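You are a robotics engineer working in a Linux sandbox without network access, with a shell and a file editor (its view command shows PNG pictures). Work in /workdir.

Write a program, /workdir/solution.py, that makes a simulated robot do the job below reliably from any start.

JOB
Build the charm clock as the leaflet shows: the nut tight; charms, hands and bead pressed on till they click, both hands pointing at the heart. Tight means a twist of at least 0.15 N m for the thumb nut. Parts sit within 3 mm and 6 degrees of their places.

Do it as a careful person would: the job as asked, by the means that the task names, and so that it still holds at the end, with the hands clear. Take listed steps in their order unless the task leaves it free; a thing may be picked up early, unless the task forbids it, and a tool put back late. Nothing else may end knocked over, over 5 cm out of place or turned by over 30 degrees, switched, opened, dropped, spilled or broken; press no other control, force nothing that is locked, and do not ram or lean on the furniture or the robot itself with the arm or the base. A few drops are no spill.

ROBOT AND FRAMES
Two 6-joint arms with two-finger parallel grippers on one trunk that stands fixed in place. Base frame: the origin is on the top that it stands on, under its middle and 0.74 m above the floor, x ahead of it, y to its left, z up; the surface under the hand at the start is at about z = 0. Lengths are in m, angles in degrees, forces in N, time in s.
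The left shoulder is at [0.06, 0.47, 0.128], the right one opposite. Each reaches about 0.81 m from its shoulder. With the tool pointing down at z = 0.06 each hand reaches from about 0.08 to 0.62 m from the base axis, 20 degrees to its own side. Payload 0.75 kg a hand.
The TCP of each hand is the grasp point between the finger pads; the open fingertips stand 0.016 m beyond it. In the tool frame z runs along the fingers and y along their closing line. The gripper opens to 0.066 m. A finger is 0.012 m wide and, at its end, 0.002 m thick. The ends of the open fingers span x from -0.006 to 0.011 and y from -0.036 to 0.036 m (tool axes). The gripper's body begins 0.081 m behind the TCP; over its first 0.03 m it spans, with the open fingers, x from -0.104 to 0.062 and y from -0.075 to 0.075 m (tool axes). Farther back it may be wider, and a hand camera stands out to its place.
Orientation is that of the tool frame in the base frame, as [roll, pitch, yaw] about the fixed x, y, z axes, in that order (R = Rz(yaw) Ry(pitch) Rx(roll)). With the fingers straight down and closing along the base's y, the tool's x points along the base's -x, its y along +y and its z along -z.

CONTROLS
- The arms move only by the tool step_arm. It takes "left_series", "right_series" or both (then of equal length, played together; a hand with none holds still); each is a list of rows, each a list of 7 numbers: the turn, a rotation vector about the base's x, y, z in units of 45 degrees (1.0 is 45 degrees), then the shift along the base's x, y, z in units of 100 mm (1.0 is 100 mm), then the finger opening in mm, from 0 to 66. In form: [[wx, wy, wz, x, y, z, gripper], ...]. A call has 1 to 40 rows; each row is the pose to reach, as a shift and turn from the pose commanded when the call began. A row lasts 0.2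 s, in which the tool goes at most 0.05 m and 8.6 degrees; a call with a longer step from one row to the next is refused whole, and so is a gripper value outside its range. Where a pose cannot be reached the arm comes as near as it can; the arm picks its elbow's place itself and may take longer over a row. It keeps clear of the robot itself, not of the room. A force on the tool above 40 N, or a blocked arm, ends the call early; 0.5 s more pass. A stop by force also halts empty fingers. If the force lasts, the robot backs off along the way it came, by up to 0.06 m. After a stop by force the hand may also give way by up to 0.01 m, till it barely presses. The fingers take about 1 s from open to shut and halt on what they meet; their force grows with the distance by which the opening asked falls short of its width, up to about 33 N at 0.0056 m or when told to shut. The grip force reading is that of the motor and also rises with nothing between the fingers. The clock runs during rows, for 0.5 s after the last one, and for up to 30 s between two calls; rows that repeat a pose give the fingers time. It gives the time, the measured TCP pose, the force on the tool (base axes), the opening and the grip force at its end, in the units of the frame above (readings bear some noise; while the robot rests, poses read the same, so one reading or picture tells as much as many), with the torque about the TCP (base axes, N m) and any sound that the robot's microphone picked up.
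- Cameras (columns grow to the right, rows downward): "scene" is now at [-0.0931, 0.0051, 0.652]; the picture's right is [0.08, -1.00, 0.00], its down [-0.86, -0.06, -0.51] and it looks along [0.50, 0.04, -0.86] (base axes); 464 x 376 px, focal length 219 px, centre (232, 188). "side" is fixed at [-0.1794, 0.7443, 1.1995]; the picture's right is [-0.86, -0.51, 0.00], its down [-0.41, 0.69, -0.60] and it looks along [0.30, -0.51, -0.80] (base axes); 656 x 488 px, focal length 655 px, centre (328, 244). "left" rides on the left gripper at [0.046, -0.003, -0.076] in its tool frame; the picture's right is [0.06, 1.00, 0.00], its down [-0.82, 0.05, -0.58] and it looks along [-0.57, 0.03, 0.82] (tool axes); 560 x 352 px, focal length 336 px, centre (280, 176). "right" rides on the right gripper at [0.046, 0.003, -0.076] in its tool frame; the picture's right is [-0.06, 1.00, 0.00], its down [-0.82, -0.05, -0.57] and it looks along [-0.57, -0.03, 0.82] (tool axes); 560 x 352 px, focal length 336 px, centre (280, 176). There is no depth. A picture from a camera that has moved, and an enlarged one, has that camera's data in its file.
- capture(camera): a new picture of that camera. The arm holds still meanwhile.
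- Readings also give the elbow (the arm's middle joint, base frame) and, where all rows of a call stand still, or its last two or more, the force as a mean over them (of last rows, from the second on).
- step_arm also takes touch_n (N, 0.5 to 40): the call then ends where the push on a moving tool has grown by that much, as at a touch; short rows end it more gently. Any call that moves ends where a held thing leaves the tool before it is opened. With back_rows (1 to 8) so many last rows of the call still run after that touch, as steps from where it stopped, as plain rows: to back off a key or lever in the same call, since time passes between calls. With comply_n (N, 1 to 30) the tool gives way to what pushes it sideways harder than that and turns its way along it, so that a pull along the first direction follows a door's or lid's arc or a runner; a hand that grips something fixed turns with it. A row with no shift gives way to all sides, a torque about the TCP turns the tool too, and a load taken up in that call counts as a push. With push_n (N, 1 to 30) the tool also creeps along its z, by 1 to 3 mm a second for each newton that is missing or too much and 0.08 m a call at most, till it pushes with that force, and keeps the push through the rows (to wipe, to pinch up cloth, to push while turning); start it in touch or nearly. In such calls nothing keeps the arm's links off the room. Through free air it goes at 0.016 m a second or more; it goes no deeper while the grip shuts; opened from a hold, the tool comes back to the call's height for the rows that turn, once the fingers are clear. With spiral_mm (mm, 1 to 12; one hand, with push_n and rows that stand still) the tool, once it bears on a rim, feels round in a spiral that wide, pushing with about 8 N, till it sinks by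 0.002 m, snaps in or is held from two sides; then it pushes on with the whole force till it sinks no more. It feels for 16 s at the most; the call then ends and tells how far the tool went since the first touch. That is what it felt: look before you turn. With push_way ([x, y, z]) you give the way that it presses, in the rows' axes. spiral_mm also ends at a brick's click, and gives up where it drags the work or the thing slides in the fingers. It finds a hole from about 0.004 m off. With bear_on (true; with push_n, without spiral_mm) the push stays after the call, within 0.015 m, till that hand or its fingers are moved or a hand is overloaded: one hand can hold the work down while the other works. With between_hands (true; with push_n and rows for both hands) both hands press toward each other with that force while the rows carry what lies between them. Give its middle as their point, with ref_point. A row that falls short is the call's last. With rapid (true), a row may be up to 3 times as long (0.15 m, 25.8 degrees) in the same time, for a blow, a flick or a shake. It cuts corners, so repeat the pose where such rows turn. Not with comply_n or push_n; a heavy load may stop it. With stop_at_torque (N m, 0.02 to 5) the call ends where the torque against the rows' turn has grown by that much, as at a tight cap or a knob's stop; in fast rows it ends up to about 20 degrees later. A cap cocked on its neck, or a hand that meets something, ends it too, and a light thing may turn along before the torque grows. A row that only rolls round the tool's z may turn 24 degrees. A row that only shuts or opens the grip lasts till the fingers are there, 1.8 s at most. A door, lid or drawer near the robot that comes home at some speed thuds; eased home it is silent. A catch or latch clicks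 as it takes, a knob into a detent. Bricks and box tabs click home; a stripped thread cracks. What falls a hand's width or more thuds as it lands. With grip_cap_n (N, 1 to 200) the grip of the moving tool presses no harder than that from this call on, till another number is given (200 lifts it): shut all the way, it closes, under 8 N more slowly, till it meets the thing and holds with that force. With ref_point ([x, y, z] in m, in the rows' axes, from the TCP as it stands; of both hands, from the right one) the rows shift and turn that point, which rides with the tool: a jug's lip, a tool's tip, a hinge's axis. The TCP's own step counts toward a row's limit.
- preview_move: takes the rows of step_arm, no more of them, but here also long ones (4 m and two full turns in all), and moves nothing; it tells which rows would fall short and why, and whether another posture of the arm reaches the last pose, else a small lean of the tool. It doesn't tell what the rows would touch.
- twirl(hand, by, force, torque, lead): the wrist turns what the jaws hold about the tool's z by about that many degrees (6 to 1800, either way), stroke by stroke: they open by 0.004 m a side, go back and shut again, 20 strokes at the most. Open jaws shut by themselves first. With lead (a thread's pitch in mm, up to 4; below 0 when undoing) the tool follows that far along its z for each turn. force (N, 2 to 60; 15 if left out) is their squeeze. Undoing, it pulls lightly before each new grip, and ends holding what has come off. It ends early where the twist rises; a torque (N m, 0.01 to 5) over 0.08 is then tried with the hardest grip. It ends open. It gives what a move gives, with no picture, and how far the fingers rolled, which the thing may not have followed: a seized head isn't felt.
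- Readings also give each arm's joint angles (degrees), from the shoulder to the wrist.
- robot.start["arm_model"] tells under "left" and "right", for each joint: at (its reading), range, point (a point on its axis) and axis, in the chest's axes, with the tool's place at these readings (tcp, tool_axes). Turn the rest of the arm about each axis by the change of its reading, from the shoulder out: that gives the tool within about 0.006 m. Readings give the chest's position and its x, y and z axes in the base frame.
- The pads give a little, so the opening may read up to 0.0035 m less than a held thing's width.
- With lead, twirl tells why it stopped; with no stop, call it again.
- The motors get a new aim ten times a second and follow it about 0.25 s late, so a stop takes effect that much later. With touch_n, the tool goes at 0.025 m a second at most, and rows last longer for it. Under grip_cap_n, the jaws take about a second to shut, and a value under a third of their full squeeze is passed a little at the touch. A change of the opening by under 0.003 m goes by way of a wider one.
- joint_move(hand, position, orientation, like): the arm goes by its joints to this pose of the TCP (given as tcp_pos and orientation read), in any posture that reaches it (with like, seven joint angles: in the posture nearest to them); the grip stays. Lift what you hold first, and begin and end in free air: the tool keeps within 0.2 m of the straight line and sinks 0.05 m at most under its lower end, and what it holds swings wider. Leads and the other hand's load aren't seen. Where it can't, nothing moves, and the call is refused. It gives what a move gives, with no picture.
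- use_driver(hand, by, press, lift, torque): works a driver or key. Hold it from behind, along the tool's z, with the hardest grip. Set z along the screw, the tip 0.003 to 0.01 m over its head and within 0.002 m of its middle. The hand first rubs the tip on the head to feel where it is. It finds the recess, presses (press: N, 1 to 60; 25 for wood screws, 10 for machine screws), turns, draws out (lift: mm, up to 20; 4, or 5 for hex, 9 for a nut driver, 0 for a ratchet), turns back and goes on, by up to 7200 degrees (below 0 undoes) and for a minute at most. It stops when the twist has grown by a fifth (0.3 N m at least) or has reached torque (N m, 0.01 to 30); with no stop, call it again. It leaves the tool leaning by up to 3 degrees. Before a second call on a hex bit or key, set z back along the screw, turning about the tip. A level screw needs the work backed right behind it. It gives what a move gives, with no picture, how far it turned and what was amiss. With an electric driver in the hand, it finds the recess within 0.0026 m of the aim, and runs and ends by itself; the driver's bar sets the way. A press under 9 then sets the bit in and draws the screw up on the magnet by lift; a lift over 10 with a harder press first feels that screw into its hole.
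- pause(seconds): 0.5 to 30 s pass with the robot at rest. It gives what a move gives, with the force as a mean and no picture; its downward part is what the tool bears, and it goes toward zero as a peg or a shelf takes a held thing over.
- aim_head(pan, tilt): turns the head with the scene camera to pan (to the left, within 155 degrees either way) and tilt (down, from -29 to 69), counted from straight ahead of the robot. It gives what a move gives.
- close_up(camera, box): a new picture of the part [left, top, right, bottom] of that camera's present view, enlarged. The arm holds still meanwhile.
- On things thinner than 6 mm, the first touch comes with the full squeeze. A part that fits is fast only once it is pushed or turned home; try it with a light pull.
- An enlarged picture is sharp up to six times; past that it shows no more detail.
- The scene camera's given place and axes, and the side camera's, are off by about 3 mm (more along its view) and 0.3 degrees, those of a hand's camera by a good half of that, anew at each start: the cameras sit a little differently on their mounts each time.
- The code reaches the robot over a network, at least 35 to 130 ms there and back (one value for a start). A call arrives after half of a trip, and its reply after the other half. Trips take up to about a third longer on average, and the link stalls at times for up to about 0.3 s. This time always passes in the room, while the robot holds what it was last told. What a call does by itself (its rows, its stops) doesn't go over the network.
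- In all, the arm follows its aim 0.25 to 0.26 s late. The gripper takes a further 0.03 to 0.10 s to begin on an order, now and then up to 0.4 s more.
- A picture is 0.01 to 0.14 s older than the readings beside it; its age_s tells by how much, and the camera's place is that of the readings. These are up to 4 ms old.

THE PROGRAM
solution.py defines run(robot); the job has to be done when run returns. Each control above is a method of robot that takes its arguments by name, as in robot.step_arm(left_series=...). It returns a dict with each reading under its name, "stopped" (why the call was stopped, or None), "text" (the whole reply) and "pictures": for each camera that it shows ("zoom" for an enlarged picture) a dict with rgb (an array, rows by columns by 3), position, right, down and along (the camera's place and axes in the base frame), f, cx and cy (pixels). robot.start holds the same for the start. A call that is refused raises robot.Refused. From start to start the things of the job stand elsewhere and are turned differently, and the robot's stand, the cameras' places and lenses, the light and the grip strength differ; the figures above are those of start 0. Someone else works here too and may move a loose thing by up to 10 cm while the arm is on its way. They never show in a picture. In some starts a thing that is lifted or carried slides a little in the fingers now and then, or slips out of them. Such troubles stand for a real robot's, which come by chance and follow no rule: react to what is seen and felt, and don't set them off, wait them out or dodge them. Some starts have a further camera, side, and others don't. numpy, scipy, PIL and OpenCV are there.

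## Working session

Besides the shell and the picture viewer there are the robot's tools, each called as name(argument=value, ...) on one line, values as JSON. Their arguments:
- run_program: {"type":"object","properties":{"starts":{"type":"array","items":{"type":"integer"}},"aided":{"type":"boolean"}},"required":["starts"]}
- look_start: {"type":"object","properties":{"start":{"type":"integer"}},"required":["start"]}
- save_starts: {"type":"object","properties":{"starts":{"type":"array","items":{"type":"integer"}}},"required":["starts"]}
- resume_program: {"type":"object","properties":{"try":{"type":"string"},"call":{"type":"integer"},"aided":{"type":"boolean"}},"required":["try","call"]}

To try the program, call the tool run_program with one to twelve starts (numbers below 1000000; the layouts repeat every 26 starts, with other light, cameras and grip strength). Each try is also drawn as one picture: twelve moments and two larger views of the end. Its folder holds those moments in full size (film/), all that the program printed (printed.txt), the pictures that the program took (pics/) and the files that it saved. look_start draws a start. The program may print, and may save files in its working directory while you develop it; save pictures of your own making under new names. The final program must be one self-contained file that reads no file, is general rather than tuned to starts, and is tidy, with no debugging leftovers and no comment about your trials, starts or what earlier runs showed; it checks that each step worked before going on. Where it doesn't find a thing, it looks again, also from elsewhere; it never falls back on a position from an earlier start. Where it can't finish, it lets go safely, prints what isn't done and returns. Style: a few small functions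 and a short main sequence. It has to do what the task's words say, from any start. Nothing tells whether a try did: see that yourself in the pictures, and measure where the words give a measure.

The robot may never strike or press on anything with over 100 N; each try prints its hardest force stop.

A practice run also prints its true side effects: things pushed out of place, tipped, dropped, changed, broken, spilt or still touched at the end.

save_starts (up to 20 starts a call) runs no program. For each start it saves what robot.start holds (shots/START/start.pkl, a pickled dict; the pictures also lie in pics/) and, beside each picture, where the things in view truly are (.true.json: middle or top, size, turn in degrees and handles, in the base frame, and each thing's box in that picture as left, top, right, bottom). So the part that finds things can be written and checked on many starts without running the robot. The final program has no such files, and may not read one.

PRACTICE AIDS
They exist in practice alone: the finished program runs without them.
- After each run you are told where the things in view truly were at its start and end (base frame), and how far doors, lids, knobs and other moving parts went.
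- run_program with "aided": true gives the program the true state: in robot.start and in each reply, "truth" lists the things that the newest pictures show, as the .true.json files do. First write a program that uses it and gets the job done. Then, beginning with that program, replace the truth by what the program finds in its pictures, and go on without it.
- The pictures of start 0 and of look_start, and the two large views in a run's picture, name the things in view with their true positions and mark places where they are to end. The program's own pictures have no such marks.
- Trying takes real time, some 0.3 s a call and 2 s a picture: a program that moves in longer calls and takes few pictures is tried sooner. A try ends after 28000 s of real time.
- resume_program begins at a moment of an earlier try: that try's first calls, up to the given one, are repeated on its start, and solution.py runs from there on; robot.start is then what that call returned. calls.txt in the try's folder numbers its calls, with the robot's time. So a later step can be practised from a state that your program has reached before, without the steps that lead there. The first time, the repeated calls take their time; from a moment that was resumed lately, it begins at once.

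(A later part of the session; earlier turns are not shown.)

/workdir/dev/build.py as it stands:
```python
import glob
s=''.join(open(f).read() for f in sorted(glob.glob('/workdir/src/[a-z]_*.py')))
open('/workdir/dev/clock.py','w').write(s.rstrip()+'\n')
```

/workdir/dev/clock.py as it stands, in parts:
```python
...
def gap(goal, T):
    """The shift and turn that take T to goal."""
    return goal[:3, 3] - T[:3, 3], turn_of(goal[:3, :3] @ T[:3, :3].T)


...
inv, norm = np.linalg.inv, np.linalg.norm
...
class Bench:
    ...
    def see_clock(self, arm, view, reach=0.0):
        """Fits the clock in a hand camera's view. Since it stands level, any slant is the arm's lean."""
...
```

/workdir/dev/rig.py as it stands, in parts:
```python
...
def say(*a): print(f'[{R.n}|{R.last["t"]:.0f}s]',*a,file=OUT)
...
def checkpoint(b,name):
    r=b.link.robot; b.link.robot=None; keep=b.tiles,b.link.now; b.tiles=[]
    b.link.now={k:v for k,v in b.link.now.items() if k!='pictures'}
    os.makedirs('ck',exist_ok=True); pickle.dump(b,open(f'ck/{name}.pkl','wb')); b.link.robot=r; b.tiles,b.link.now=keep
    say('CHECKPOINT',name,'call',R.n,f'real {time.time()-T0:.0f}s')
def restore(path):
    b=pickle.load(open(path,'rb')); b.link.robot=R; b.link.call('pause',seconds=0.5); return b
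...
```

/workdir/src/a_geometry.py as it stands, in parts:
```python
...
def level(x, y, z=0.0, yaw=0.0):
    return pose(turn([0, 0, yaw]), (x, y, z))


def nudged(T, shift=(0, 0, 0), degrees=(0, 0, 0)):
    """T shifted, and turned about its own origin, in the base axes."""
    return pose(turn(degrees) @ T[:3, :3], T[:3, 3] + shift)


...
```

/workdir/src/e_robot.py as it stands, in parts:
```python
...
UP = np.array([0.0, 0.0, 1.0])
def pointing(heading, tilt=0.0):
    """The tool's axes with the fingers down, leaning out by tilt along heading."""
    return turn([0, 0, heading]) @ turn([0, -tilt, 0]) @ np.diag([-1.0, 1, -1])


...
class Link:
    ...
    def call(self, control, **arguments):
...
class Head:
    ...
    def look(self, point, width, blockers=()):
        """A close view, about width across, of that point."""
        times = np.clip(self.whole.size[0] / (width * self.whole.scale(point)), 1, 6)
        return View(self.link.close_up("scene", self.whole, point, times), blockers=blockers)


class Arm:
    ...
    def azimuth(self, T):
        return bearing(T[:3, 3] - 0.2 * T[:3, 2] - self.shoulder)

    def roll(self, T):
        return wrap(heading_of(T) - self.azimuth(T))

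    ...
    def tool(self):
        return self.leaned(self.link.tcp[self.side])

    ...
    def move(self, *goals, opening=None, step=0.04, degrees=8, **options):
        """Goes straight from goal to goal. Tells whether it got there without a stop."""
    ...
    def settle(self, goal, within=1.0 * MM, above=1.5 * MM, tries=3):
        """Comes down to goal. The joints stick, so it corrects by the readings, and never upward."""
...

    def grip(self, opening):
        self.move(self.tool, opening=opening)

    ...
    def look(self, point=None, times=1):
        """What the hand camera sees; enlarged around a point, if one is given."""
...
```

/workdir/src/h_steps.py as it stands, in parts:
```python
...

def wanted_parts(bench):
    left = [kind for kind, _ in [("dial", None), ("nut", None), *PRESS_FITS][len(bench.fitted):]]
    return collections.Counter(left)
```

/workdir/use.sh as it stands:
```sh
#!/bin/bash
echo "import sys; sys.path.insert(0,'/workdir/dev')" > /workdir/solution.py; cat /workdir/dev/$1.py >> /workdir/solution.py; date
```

View /workdir/pics/m.png

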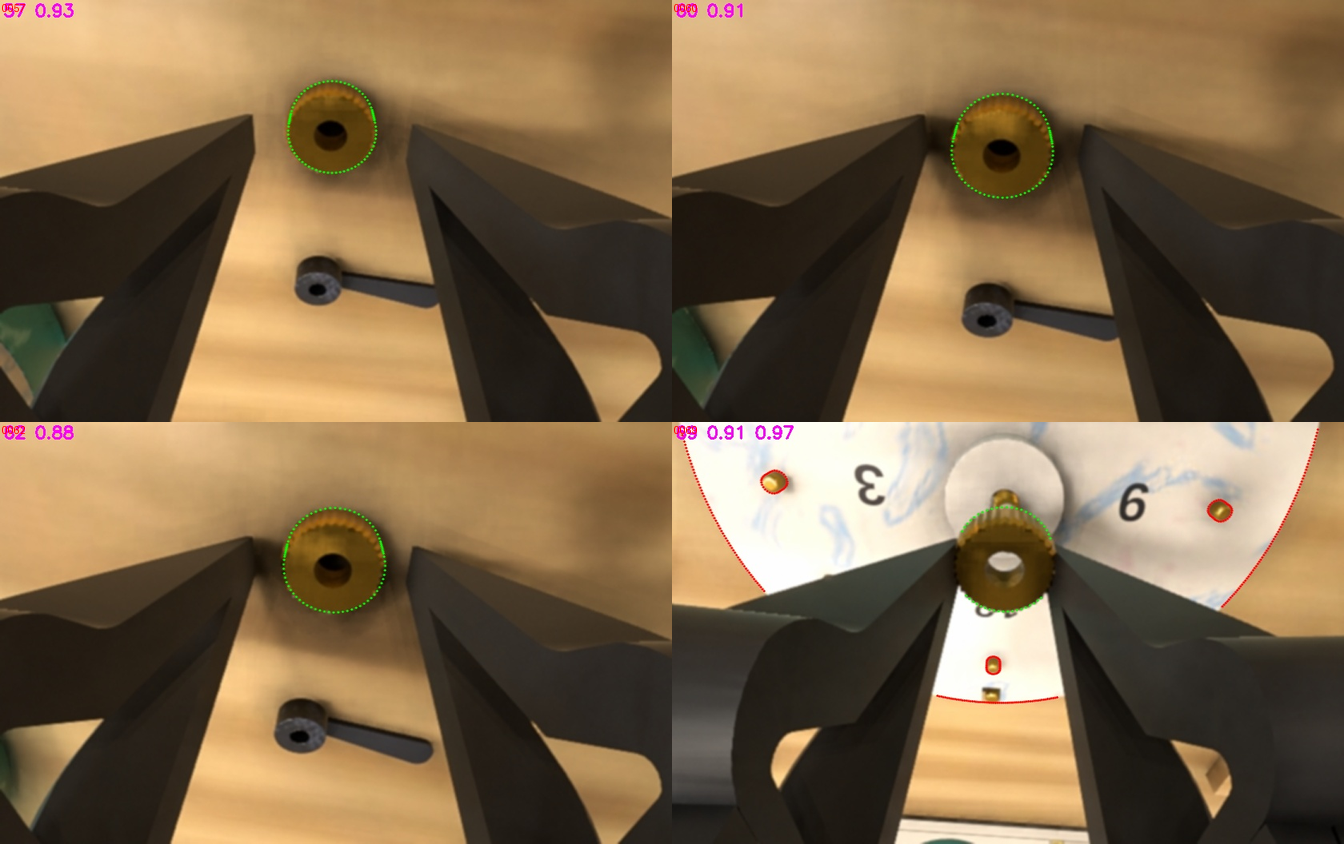

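```bash
cd /workdir; grep -l "stop_at_torque\|stroke" dev/*.py; cat dev/base.py; tail -60 dev/e10.py; ls runs/01[2-5]_start0
```

```text
dev/e8.py
import numpy as np, pickle, os, sys, time
from scipy.spatial.transform import Rotation as Rot
np.set_printoptions(precision=4, suppress=True, linewidth=160)
SH={'left':np.array([0.06,0.47,0.128]),'right':np.array([0.06,-0.47,0.128])}
def proj(c, p):
    d = np.array(p) - c['position']
    z = d @ c['along']
    return np.stack([c['cx'] + c['f']*(d@c['right'])/z, c['cy'] + c['f']*(d@c['down'])/z],-1)
def down(yaw, tilt=0):
    return Rot.from_euler('z', yaw, degrees=True)*Rot.from_euler('y', -tilt, degrees=True)*Rot.from_euler('xyz',[180,0,180],degrees=True)
class Log:
    def __init__(s, robot):
        s.robot=robot; s.last=robot.start; s.log=[]; s.start=robot.start; s.Refused=robot.Refused; s.n=0
    def __getattr__(s, name):
        def f(**kw):
            s.n+=1
            r=getattr(s.robot,name)(**kw)
            if 'left_tcp_pos' in r: s.last=r
            e={k:v for k,v in r.items() if k!='pictures'}
            e['pictures']={k:{a:b for a,b in v.items() if a!='rgb'} for k,v in r.get('pictures',{}).items()}
            s.log.append((s.n,name,kw,e,{k:v for k,v in s.last.items() if k not in('pictures','text','truth')}))
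            return r
        return f
    def save(s): pickle.dump(s.log,open('log.pkl','wb'))
class Arm:
    def __init__(s, robot, h):
        s.robot, s.h = robot, h; s.g=robot.last[h+'_width']*1000; s.g=min(66,s.g)
    @property
    def p(s): return np.array(s.robot.last[s.h+'_tcp_pos'])
    @property
    def R(s): return Rot.from_euler('xyz', s.robot.last[s.h+'_orientation'], degrees=True)
    def rel(s, d, w=(0,0,0), g=None, step=0.04, hold=1, say=True, **kw):
        g = s.g if g is None else g
        d=np.array(d,float); w=np.array(w,float)
        n = int(max(1, np.ceil(np.linalg.norm(d)/step), np.ceil(np.degrees(np.linalg.norm(w))/8)))
        rows = [list(np.degrees(w)/45*i/n)+list(d*10*i/n)+[g] for i in range(1,n+1)]
        r = s.robot.step_arm(**{s.h+'_series': rows+[rows[-1]]*hold}, **kw)
        s.g=g
        if say: s.say(r)
        return r
    def say(s,r):
        h=s.h
        print(s.robot.n, h, 't',r['t'], r[h+'_tcp_pos'], r[h+'_orientation'], 'F',r[h+'_wrist_force'],'T',r[h+'_wrist_torque'],'w',r[h+'_width'],r[h+'_grasp_force'], r['stopped'], {k:v for k,v in r.items() if not k.startswith(('left','right','chest','head')) and k not in('t','text','pictures','stopped','truth')})
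    def go(s, p, R, g=None, it=1, **kw):
        for i in range(it):
            r=s.rel(np.array(p)-s.p, (R*s.R.inv()).as_rotvec(), g, **kw)
        return r
    def cam(s): return s.robot.capture(camera=s.h)['pictures'][s.h]
def zoom(robot, cam, c, p, z):
    u=proj(c,p); H,W=c['rgb'].shape[:2]; w,h=W/z,H/z
    x=int(np.clip(u[0]-w/2,0,W-w)); y=int(np.clip(u[1]-h/2,0,H-h))
    return robot.close_up(camera=cam, box=[x,y,int(x+w),int(y+h)])['pictures']['zoom']
def viewpose(target, yaw, tilt, dist, v=110):
    R=down(yaw,tilt)
    ray=np.array([-0.57,0,0.82])+ (v-176)/336*np.array([-0.82,0,-0.57]); ray/=np.linalg.norm(ray)
    return np.array(target)-R.apply(np.array([0.046,0,-0.076])+dist*ray), R
J6=[0,1,3,4,5,6]
class Kin:
    def __init__(s, start, h):
        m=start['arm_model'][h]; o=np.array(start['chest position'])
        s.q0=np.radians(np.array(m['at'])[J6]); s.pt=np.array(m['point'])[J6]+o
        s.ax=np.array(m['axis'])[J6]; s.ax/=np.linalg.norm(s.ax,axis=1)[:,None]
        s.p0=np.array(m['tcp'])+o; s.R0=Rot.from_matrix(np.array(m['tool_axes']).T).as_matrix()
        s.lim=np.radians(np.array(m['range'])[J6])
    def fk(s,q):
        R=np.eye(3); t=np.zeros(3); A=[];P=[]
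        for i in range(6):
            A.append(R@s.ax[i]); P.append(R@s.pt[i]+t)
            Q=Rot.from_rotvec(s.ax[i]*(q[i]-s.q0[i])).as_matrix()
            t=t+R@(s.pt[i]-Q@s.pt[i]); R=R@Q
        p=R@s.p0+t; A=np.array(A);P=np.array(P)
        return p,R@s.R0,np.vstack([np.cross(A,p-P).T,A.T])
    def ik(s,p,R,q):
        q=np.array(q,float)
        for i in range(30):
            p1,R1,J=s.fk(q); e=np.r_[p-p1,Rot.from_matrix(R@R1.T).as_rotvec()]
            if np.abs(e).max()<1e-6: break
            q+=np.clip(np.linalg.solve(J.T@J+1e-6*np.eye(6),J.T@e),-.3,.3)
        return q
def tofile():
    sys.stdout=open('out.txt','w',buffering=1)
def truth(robot,name,near=None,cam='side'):
    T=robot.capture(camera=cam)['truth']
    T=[t for t in T if t['name']==name]
    if near is not None: T.sort(key=lambda t:np.linalg.norm(np.array(t['centre'][:2])-near[:2]))
    print('   truth',T[0] if T else None)
    return T[0] if T else None
def wrap(a,m=360): return (a+m/2)%m-m/2
def extra(r): return '\n'.join('      '+l for l in r['text'].split('\n') if not l.startswith(('left_','right_','chest','head','t:','left joints','right joints')))
def say(s,r):
    h=s.h
    print(s.robot.n, h, 't',r['t'], r[h+'_tcp_pos'], r[h+'_orientation'], 'F',r[h+'_wrist_force'],'T',r[h+'_wrist_torque'],'w',r[h+'_width'],r[h+'_grasp_force'])
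    if extra(r): print(extra(r))
Arm.say=say
def truth(robot,name,near=None,cam='side'):
    T=robot.capture(camera=cam)['truth']
    T=[t for t in T if t['name']==name]
    if near is not None: T.sort(key=lambda t:np.linalg.norm(np.array(t['centre'][:2])-near[:2]))
    print('   truth',*([T[0][k] for k in ('name','centre','yaw','tilt')] if T else [None]))
    return T[0] if T else None
def pick(A,p,yaw,tilt,g,lift=0.1):
    p=np.array(p[:2]); R=down(yaw,tilt); tip=R.apply([0,0,0.012])
    A.go(np.r_[p,0.06]-tip,R,g=g)
    A.go(np.r_[p,0.03]-tip,R)
    A.go(np.r_[p,0.02]-tip,R)
    A.rel([0,0,-0.03],step=0.003,touch_n=4)
    A.cam()
    A.rel([0,0,0],g=0); A.cam()
    A.rel([0,0,lift],step=0.02)
from base import *
def run(robot):
    tofile(); robot=Log(robot)
    R=Arm(robot,'right'); L=Arm(robot,'left')
    L.go([0.33,0.47,0.28],down(0)); R.go([0.33,-0.47,0.28],down(0))
    for pan,pts in ((35,[(0.42,0.52),(0.42,0.15),(0.13,0.25)]),(-35,[(0.42,-0.15),(0.42,-0.48),(0.13,-0.25)])):
        robot.aim_head(pan=pan,tilt=58)
        c=robot.capture(camera='scene')['pictures']['scene']
        for p in pts: zoom(robot,'scene',c,[*p,0],620/c['f'])
    robot.save()
runs/012_start0:
calls.txt
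film
film.png
log.pkl
out.txt
pics
printed.txt
solution.py

runs/013_start0:
calls.txt
film
film.png
log.pkl
out.txt
pics
printed.txt
solution.py

runs/014_start0:
calls.txt
film
film.png
log.pkl
out.txt
pics
printed.txt
solution.py

runs/015_start0:
calls.txt
film
film.png
log.pkl
out.txt
pics
printed.txt
solution.py
```

```bash
cd /workdir; cat dev/e8.py; cut -c1-220 runs/014_start0/out.txt | head -70
```

```text
from base import *
def run(robot):
    tofile(); robot=Log(robot); robot.pause(seconds=0.5)
    R=Arm(robot,'right'); L=Arm(robot,'left')
    def roll(a,**kw):
        n=int(np.ceil(abs(a)/20)); ax=np.array([0,0,-1.])
        rows=[list(ax*a/45*i/n)+[0,0,0,L.g] for i in range(1,n+1)]
        r=robot.step_arm(left_series=rows,**kw); L.say(r); print('     q',r['left_joint angles']); return r
    R.rel([0,-0.05,0.03])
    q=robot.last['left_joint angles'][6]; print(q)
    for k in range(7):
        q=robot.last['left_joint angles'][6]
        roll(q-165 if k else -(165-q)) if False else roll(-(165-q))
        L.rel([0,0,0],g=0)
        r=roll(320,stop_at_torque=0.15)
        t=truth(robot,'thumb nut',cam='right')
        print([(t['name'],t['centre'],t['yaw']) for t in robot.log[-1][3]['truth'][:1]])
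        if r['stopped']: break
        L.rel([0,0,-0.001],g=34)
    for i in range(8):
        roll(5)
    t=truth(robot,'thumb nut',cam='right')
    print([(t['name'],t['centre'],t['yaw']) for t in robot.log[-1][3]['truth'][:1]])
    robot.save()
2 right t 103.4 [0.2723, -0.2003, 0.1774] [179.1, 45.1, -110.5] F [2.4, 2.3, 0.5] T [0.08, -0.04, -0.11] w 0.066 0.0
-5.8
3 left t 105.8 [0.3328, 0.0077, 0.061] [179.4, 1.8, -74.9] F [-1.4, 2.7, -0.5] T [0.04, -0.03, -0.03] w 0.0401 0.0
     q [59.4, 42.7, 0.0, 56.5, 0.1, 82.7, 164.5]
4 left t 107.1 [0.3335, 0.0077, 0.061] [179.4, 1.8, -74.5] F [-3.2, 4.1, 0.1] T [-0.09, 0.02, -0.01] w 0.0212 33.5
5 left t 110.8 [0.3335, 0.0072, 0.0606] [180.0, 1.8, -33.7] F [-2.6, 2.5, 0.5] T [-0.31, 0.05, 0.02] w 0.0211 32.8
     q [59.1, 42.6, 0.0, 56.7, 0.8, 82.3, -154.8]
   truth thumb nut [0.334, 0.004, 0.05] 36.0 1
[('clock case', [0.334, 0.004, 0.038], -85.0)]
7 left t 111.8 [0.3338, 0.0074, 0.0606] [-180.0, 1.8, -34.3] F [-1.6, 2.8, 0.8] T [-0.07, -0.03, 0.02] w 0.0346 0.0
8 left t 115.8 [0.3329, 0.0069, 0.0599] [179.4, 2.0, -74.2] F [-0.9, 2.4, 0.2] T [0.03, -0.02, -0.02] w 0.0346 0.1
     q [59.4, 43.1, 0.0, 55.9, 0.1, 83.0, 165.2]
9 left t 117.1 [0.3336, 0.0071, 0.06] [179.4, 2.0, -74.0] F [-2.4, 6.8, 0.1] T [-0.08, -0.03, 0.03] w 0.0223 33.2
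10 left t 120.9 [0.3328, 0.0073, 0.0597] [-179.9, 1.8, -33.2] F [-2.9, 3.3, 0.0] T [-0.3, 0.04, 0.01] w 0.0212 32.9
     q [59.2, 42.6, 0.0, 56.8, 0.7, 82.2, -154.2]
   truth thumb nut [0.334, 0.004, 0.05] 81.0 1
[('clock case', [0.334, 0.004, 0.038], -85.0)]
12 left t 121.9 [0.3334, 0.007, 0.0602] [180.0, 1.7, -33.8] F [-3.2, 5.3, -1.2] T [-0.07, -0.04, 0.04] w 0.0341 0.0
13 left t 125.6 [0.3333, 0.0075, 0.059] [179.4, 1.9, -74.6] F [-1.3, 1.2, 0.8] T [0.04, 0.02, 0.01] w 0.0341 0.0
     q [59.4, 42.9, 0.0, 56.4, 0.1, 82.7, 164.8]
14 left t 126.7 [0.3336, 0.0076, 0.059] [179.4, 1.9, -74.0] F [-2.9, 4.4, 1.4] T [-0.1, -0.02, 0.01] w 0.0211 32.7
15 left t 130.5 [0.3336, 0.0078, 0.0586] [180.0, 1.7, -33.2] F [-1.2, 4.2, 0.0] T [-0.28, 0.05, 0.02] w 0.0211 33.2
     q [59.1, 42.5, 0.0, 57.3, 0.7, 81.7, -154.3]
   truth thumb nut [0.334, 0.005, 0.049] 126.0 1
[('clock case', [0.334, 0.005, 0.038], -86.0)]
17 left t 131.5 [0.3337, 0.0079, 0.0586] [-180.0, 1.7, -33.7] F [-2.8, 4.6, -0.7] T [-0.03, -0.06, 0.04] w 0.034 0.0
18 left t 135.2 [0.3326, 0.0074, 0.0592] [179.4, 1.8, -74.9] F [-2.3, 3.1, 0.0] T [-0.01, -0.02, 0.0] w 0.034 0.1
     q [59.4, 42.8, 0.0, 56.5, 0.1, 82.6, 164.5]
19 left t 136.3 [0.3336, 0.0077, 0.0593] [179.4, 1.8, -74.5] F [-2.6, 5.0, 0.5] T [-0.07, -0.02, -0.02] w 0.0227 33.4
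20 left t 140.1 [0.3335, 0.008, 0.058] [-179.8, 1.8, -33.7] F [-2.4, 6.7, 0.3] T [-0.32, 0.1, 0.05] w 0.0226 33.1
     q [59.1, 42.6, 0.0, 57.1, 0.6, 81.9, -154.7]
   truth thumb nut [0.334, 0.004, 0.047] -176.0 0
[('clock case', [0.334, 0.004, 0.037], -86.0)]
22 left t 141.1 [0.3335, 0.008, 0.058] [-179.9, 1.8, -34.2] F [-1.3, 3.8, 0.1] T [0.0, -0.02, -0.01] w 0.0337 0.1
23 left t 145.0 [0.3321, 0.0075, 0.0571] [179.4, 2.0, -74.7] F [-3.5, 4.3, -0.3] T [-0.01, -0.09, -0.02] w 0.0337 0.1
     q [59.5, 43.0, 0.0, 56.7, 0.1, 82.4, 164.7]
24 left t 146.4 [0.3342, 0.0073, 0.0583] [179.3, 1.8, -74.0] F [-1.6, 3.6, 0.1] T [-0.13, 0.02, 0.0] w 0.0212 33.2
25 left t 150.5 [0.3351, 0.0082, 0.0579] [-179.9, 1.7, -33.6] F [-2.6, 4.1, -0.4] T [-0.38, 0.02, 0.03] w 0.0212 33.1
     q [59.0, 42.7, 0.0, 56.9, 0.6, 81.9, -154.7]
   truth thumb nut [0.334, 0.005, 0.046] -144.0 0
[('clock case', [0.334, 0.006, 0.037], -86.0)]
27 left t 151.5 [0.3361, 0.0084, 0.058] [-179.8, 1.7, -34.0] F [0.9, -0.5, 6.3] T [0.06, 0.14, -0.04] w 0.034 0.0
28 left t 155.4 [0.3336, 0.0076, 0.0568] [179.4, 1.8, -74.3] F [-2.6, 4.3, 0.2] T [-0.07, -0.09, 0.01] w 0.0344 0.0
     q [59.4, 43.0, 0.0, 56.7, 0.1, 82.2, 165.0]
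29 left t 159.0 [0.3354, 0.0067, 0.0578] [179.5, 1.4, -73.7] F [0.6, -1.4, 3.4] T [0.05, 0.0, 0.01] w 0.0001 23.8
30 left t 162.7 [0.3312, 0.0058, 0.0565] [180.0, 1.6, -33.5] F [-1.3, 2.4, 0.4] T [0.04, 0.03, 0.0] w 0.0001 23.5
     q [59.5, 42.7, 0.0, 57.3, 0.7, 81.4, -154.2]
   truth thumb nut [0.334, 0.022, 0.046] 145.0 0
[('clock case', [0.334, 0.022, 0.037], -81.0)]
32 left t 163.7 [0.3236, -0.0006, 0.0586] [179.8, 1.4, -34.9] F [-3.7, -0.3, 2.2] T [0.07, -0.14, 0.03] w 0.0332 0.1
33 left t 167.4 [0.335, 0.0085, 0.0553] [179.6, 1.8, -74.7] F [0.9, -0.3, 1.1] T [0.08, 0.01, -0.01] w 0.034 0.0
     q [59.2, 43.0, 0.0, 56.9, -0.1, 81.9, 164.6]
34 left t 168.8 [0.3352, 0.0081, 0.0551] [179.7, 1.7, -74.5] F [-0.4, 0.8, 0.8] T [-0.03, 0.0, 0.03] w 0.0002 25.7
35 left t 172.5 [0.3322, 0.0078, 0.0534] [-179.9, 1.9, -34.1] F [-1.7, 2.1, 0.1] T [-0.07, 0.0, 0.02] w 0.0002 25.6
     q [59.2, 42.7, 0.0, 57.8, 0.7, 81.1, -155.0]
   truth thumb nut [0.322, 0.039, 0.046] 127.0 0
[('clock case', [0.322, 0.039, 0.037], -78.0)]
37 left t 173.5 [0.3324, 0.0077, 0.0543] [-179.9, 1.9, -34.2] F [-3.3, 4.5, -0.3] T [-0.09, -0.07, 0.0] w 0.0339 0.1
38 left t 174.3 [0.3328, 0.0071, 0.0557] [179.9, 1.7, -39.1] F [-2.4, 4.4, -0.3] T [-0.12, -0.03, -0.01] w 0.0339 0.1
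     q [59.2, 42.7, 0.0, 57.4, 0.7, 81.4, -160.0]
39 left t 175.0 [0.3328, 0.0071, 0.0557] [179.8, 1.7, -43.9] F [-2.5, 2.8, -0.2] T [0.02, -0.01, 0.05] w 0.0339 0.1
     q [59.2, 42.8, 0.0, 57.4, 0.7, 81.4, -164.8]
40 left t 175.7 [0.3329, 0.0071, 0.0557] [179.6, 1.7, -49.0] F [-2.4, 2.8, 0.0] T [-0.06, 0.01, 0.06] w 0.0339 0.1
     q [59.2, 42.8, 0.0, 57.3, 0.7, 81.4, -169.9]
41 left t 176.5 [0.3332, 0.0071, 0.0555] [179.6, 1.9, -54.0] F [-0.2, 0.8, 0.1] T [0.01, 0.08, 0.0] w 0.0339 0.1
     q [59.2, 43.1, 0.0, 56.8, 0.6, 81.9, -174.9]
42 left t 177.2 [0.3329, 0.0063, 0.055] [179.9, 1.7, -54.6] F [-0.1, -0.7, 1.0] T [0.09, 0.09, 0.04] w 0.0339 0.1
      left hand out of reach, approached as far as the arm can: row 1 (row 1: joint 6 at its end (1 is at the shoulder); short by 0.001 m and 5.0 degrees)
     q [59.4, 43.1, 0.0, 56.8, 0.2, 81.8, -175.3]
43 left t 178.0 [0.3329, 0.0059, 0.0548] [179.9, 1.6, -54.6] F [0.7, -2.2, 1.5] T [0.1, 0.09, 0.04] w 0.0339 0.1
```

```bash
cd /workdir; cat > dev/layout.py <<'E'
import json,glob,numpy as np
def truth(s):
    T=[]
    for f in glob.glob(f'/workdir/shots/{s}/pics/*.true.json')+glob.glob(f'/workdir/shots/{s}/*.true.json'):
        d=json.load(open(f)); d=d if isinstance(d,list) else d.get('things',d)
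        for t in d:
            if not any(t['name']==u['name'] and np.allclose(t['centre'],u['centre']) for u in T): T.append(t)
    return T
if __name__=='__main__':
  for s in range(26):
    T=truth(s); c=[t for t in T if t['name']=='clock case'][0]; p=np.array(c['centre'][:2])
    lf=[t for t in T if 'leaflet' in t['name']]
    print(s,p,c['yaw'],'L %.3f R %.3f'%(np.linalg.norm(p-[.06,.47]),np.linalg.norm(p-[.06,-.47])),len(T),[(t['name'],t['centre'][:2]) for t in T if t['name'] in('clock dial','thumb nut')])
E
python3 dev/layout.py
```

```text
0 [0.332 0.007] -88.0 L 0.537 R 0.549 16 [('clock dial', [0.426, 0.399]), ('thumb nut', [0.11, 0.134])]
1 [0.281 0.035] -165.0 L 0.488 R 0.551 16 [('clock dial', [0.271, 0.45])]
2 [ 0.343 -0.039] -89.0 L 0.582 R 0.516 16 [('clock dial', [0.265, 0.302]), ('thumb nut', [0.245, -0.267])]
3 [ 0.205 -0.023] -88.0 L 0.514 R 0.470 16 [('clock dial', [0.343, 0.289]), ('thumb nut', [0.111, 0.172])]
4 [0.336 0.017] -86.0 L 0.530 R 0.560 16 [('clock dial', [0.49, 0.285]), ('thumb nut', [0.254, 0.157])]
5 [ 0.339 -0.013] -91.0 L 0.558 R 0.535 16 [('clock dial', [0.291, 0.347]), ('thumb nut', [0.177, 0.126])]
6 [ 0.343 -0.015] -95.0 L 0.562 R 0.536 16 [('clock dial', [0.435, 0.365]), ('thumb nut', [0.489, 0.101])]
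7 [0.272 0.102] 120.0 L 0.425 R 0.610 16 [('clock dial', [0.376, 0.402]), ('thumb nut', [0.458, 0.007])]
8 [0.437 0.002] 5.0 L 0.601 R 0.604 16 [('clock dial', [0.218, 0.298]), ('thumb nut', [0.199, 0.062])]
9 [ 0.342 -0.05 ] -93.0 L 0.592 R 0.506 16 [('clock dial', [0.378, 0.291]), ('thumb nut', [0.512, 0.085])]
10 [ 0.236 -0.007] -16.0 L 0.508 R 0.495 16 [('clock dial', [0.499, 0.275]), ('thumb nut', [0.407, 0.289])]
11 [ 0.335 -0.003] -100.0 L 0.547 R 0.542 16 [('clock dial', [0.244, 0.305]), ('thumb nut', [0.517, -0.105])]
12 [0.326 0.03 ] -85.0 L 0.514 R 0.566 16 [('clock dial', [0.184, 0.283]), ('thumb nut', [0.409, 0.191])]
13 [0.228 0.03 ] 88.0 L 0.471 R 0.527 16 [('clock dial', [0.225, 0.335]), ('thumb nut', [0.051, 0.29])]
14 [0.256 0.006] -98.0 L 0.504 R 0.515 16 [('clock dial', [0.127, 0.287]), ('thumb nut', [0.403, 0.014])]
15 [ 0.336 -0.042] -94.0 L 0.582 R 0.509 16 [('clock dial', [0.204, 0.269]), ('thumb nut', [0.473, 0.129])]
16 [ 0.308 -0.083] -95.0 L 0.606 R 0.460 16 [('clock dial', [0.222, 0.274]), ('thumb nut', [0.139, -0.026])]
17 [ 0.366 -0.049] -88.0 L 0.602 R 0.520 16 [('clock dial', [0.391, 0.29]), ('thumb nut', [0.189, 0.231])]
18 [0.183 0.202] -154.0 L 0.295 R 0.683 16 [('clock dial', [0.297, 0.591]), ('thumb nut', [0.43, 0.29])]
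19 [0.268 0.018] -91.0 L 0.498 R 0.530 16 [('clock dial', [0.349, 0.412]), ('thumb nut', [0.273, 0.15])]
20 [ 0.395 -0.015] -91.0 L 0.589 R 0.565 16 [('clock dial', [0.314, 0.274]), ('thumb nut', [0.47, 0.358])]
21 [0.199 0.023] 63.0 L 0.468 R 0.512 16 [('clock dial', [0.483, 0.37]), ('thumb nut', [0.252, -0.243])]
22 [ 0.321 -0.059] -86.0 L 0.590 R 0.487 16 [('clock dial', [0.29, 0.363]), ('thumb nut', [0.361, 0.208])]
23 [ 0.406 -0.024] -93.0 L 0.603 R 0.564 16 [('clock dial', [0.182, 0.261]), ('thumb nut', [0.553, 0.163])]
24 [0.31  0.071] 88.0 L 0.471 R 0.596 16 [('clock dial', [0.325, 0.422]), ('thumb nut', [0.467, 0.003])]
25 [ 0.34  -0.023] -83.0 L 0.567 R 0.527 16 [('clock dial', [0.211, 0.275]), ('thumb nut', [0.34, 0.121])]
```

```bash
cd /workdir; python3 - <<'E'
import re
p='src/e_robot.py'; s=open(p).read()
s=s.replace('''    def grip(self, opening):
''','''    def twirl(self, degrees, step=20, **options):
        """Rolls the wrist alone, clockwise from above. Tells whether it got there without a stop."""
        count = int(abs(degrees) / step) + 1
        turns = np.outer(np.arange(1, count + 1) * degrees / count / 45, self.link.tcp[self.side][:3, 2])
        rows = [[*turned, 0, 0, 0, self.opening / MM] for turned in turns]
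        return not self.link.call("step_arm", **{self.side + "_series": rows}, **options)["stopped"]

    def grip(self, opening):
''')
open(p,'w').write(s)
p='src/h_steps.py'; s=open(p).read()
s=s.replace('''def wanted_parts(''','''def round_nut(bench, arm):
    """Sets the open fingers round the nut, on its axis, with the wrist wound back."""
    for attempt in range(5):
        bench.see_clock(arm, arm.look())
        goal = bench.clock @ level(0, 0, 60.5 * MM)
        goal[:3, :3] = pointing(arm.azimuth(arm.tool) + 162)
        shift, turned = gap(goal, arm.tool)
        if norm(shift[:2]) < (1 + attempt / 5) * MM and abs(shift[2]) < 1.5 * MM and norm(turned[:2]) < 1.5:
            return
        if shift[2] > 1.5 * MM:
            arm.move(nudged(goal, 0.012 * UP))
        arm.settle(goal, within=0.7 * MM)


def wanted_parts(''')
open(p,'w').write(s)
E
python3 dev/build.py
cat > dev/t2.py <<'E'
from rig import *
MM=.001
def tr(arm):
    truth(arm.side,'clock case','thumb nut')
@guarded
def run(robot):
    b=restore('/workdir/runs/018_start0/ck/nut.pkl'); arm=b.arms[1]
    def tw(a,**k):
        r=arm.twirl(a,**k); n=arm.link.now
        say(f'twirl {a:.0f} roll {arm.roll(arm.tool):.1f} z {arm.tool[2,3]*1000:.1f} F',np.array(n['left_wrist_force']),'T',n['left_wrist_torque'],'w',arm.width,n['stopped'],n.get('heard')); return r
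    arm.grip(0.036)
    for k in range(8):
        tw(arm.roll(arm.tool)-162)
        C.round_nut(b,arm)
        arm.grip(0)
        if k>=4: checkpoint(b,f's{k}')
        ok=tw(324,stop_at_torque=0.06); tr(arm)
        if not ok: break
        arm.grip(0.036)
    checkpoint(b,'seat')
    for i in range(6):
        tw(4); tr(arm)
E
./use.sh t2
```

```text
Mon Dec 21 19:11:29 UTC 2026
```

resume_program(try="018_start0", call=103, aided=true)

```text
start 0: the program ran to its end; ended at 250 s after 160 calls; force stops 0; side effects: none; picture: runs/019_start0/film.png
truly, at the start (base frame, m): clock case middle [0.332, 0.007, 0.037], turned -88.0 degrees; clock dial middle [0.426, 0.399, 0.008], turned 109.0 degrees; thumb nut middle [0.11, 0.134, 0.005], turned 129.0 degrees; flower charm middle [0.274, -0.132, 0.006], turned -31.0 degrees; star charm middle [0.235, -0.249, 0.006], turned 113.0 degrees; flower charm middle [0.163, -0.308, 0.006], turned -154.0 degrees; heart charm middle [0.281, -0.312, 0.006], turned -57.0 degrees; flower charm middle [0.284, -0.19, 0.006], turned -45.0 degrees; flower charm middle [0.288, -0.255, 0.006], turned -20.0 degrees; star charm middle [0.364, -0.326, 0.006], turned 6.0 degrees; flower charm middle [0.29, -0.405, 0.006], turned 88.0 degrees; flower charm middle [0.344, -0.188, 0.006], turned -57.0 degrees; star charm middle [0.449, -0.269, 0.006], turned -176.0 degrees; flower charm middle [0.461, -0.342, 0.006], turned -176.0 degrees; flower charm middle [0.525, -0.309, 0.006], turned 111.0 degrees; hour hand middle [0.168, 0.091, 0.005], turned 10.0 degrees
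truly, at the end (base frame, m): clock case middle [0.343, 0.016, 0.037], turned 86.0 degrees; clock dial middle [0.344, 0.017, 0.032], turned 87.0 degrees; thumb nut middle [0.343, 0.016, 0.045], turned 120.0 degrees; flower charm middle [0.274, -0.132, 0.006], turned -31.0 degrees; star charm middle [0.235, -0.249, 0.006], turned 113.0 degrees; flower charm middle [0.163, -0.308, 0.006], turned -154.0 degrees; heart charm middle [0.281, -0.312, 0.006], turned -57.0 degrees; flower charm middle [0.284, -0.19, 0.006], turned -45.0 degrees; flower charm middle [0.288, -0.255, 0.006], turned -20.0 degrees; star charm middle [0.364, -0.326, 0.006], turned 6.0 degrees; flower charm middle [0.29, -0.405, 0.006], turned 88.0 degrees; flower charm middle [0.344, -0.188, 0.006], turned -57.0 degrees; star charm middle [0.449, -0.269, 0.006], turned -176.0 degrees; flower charm middle [0.461, -0.342, 0.006], turned -176.0 degrees; flower charm middle [0.525, -0.309, 0.006], turned 111.0 degrees; hour hand middle [0.168, 0.091, 0.005], turned 10.0 degrees
```

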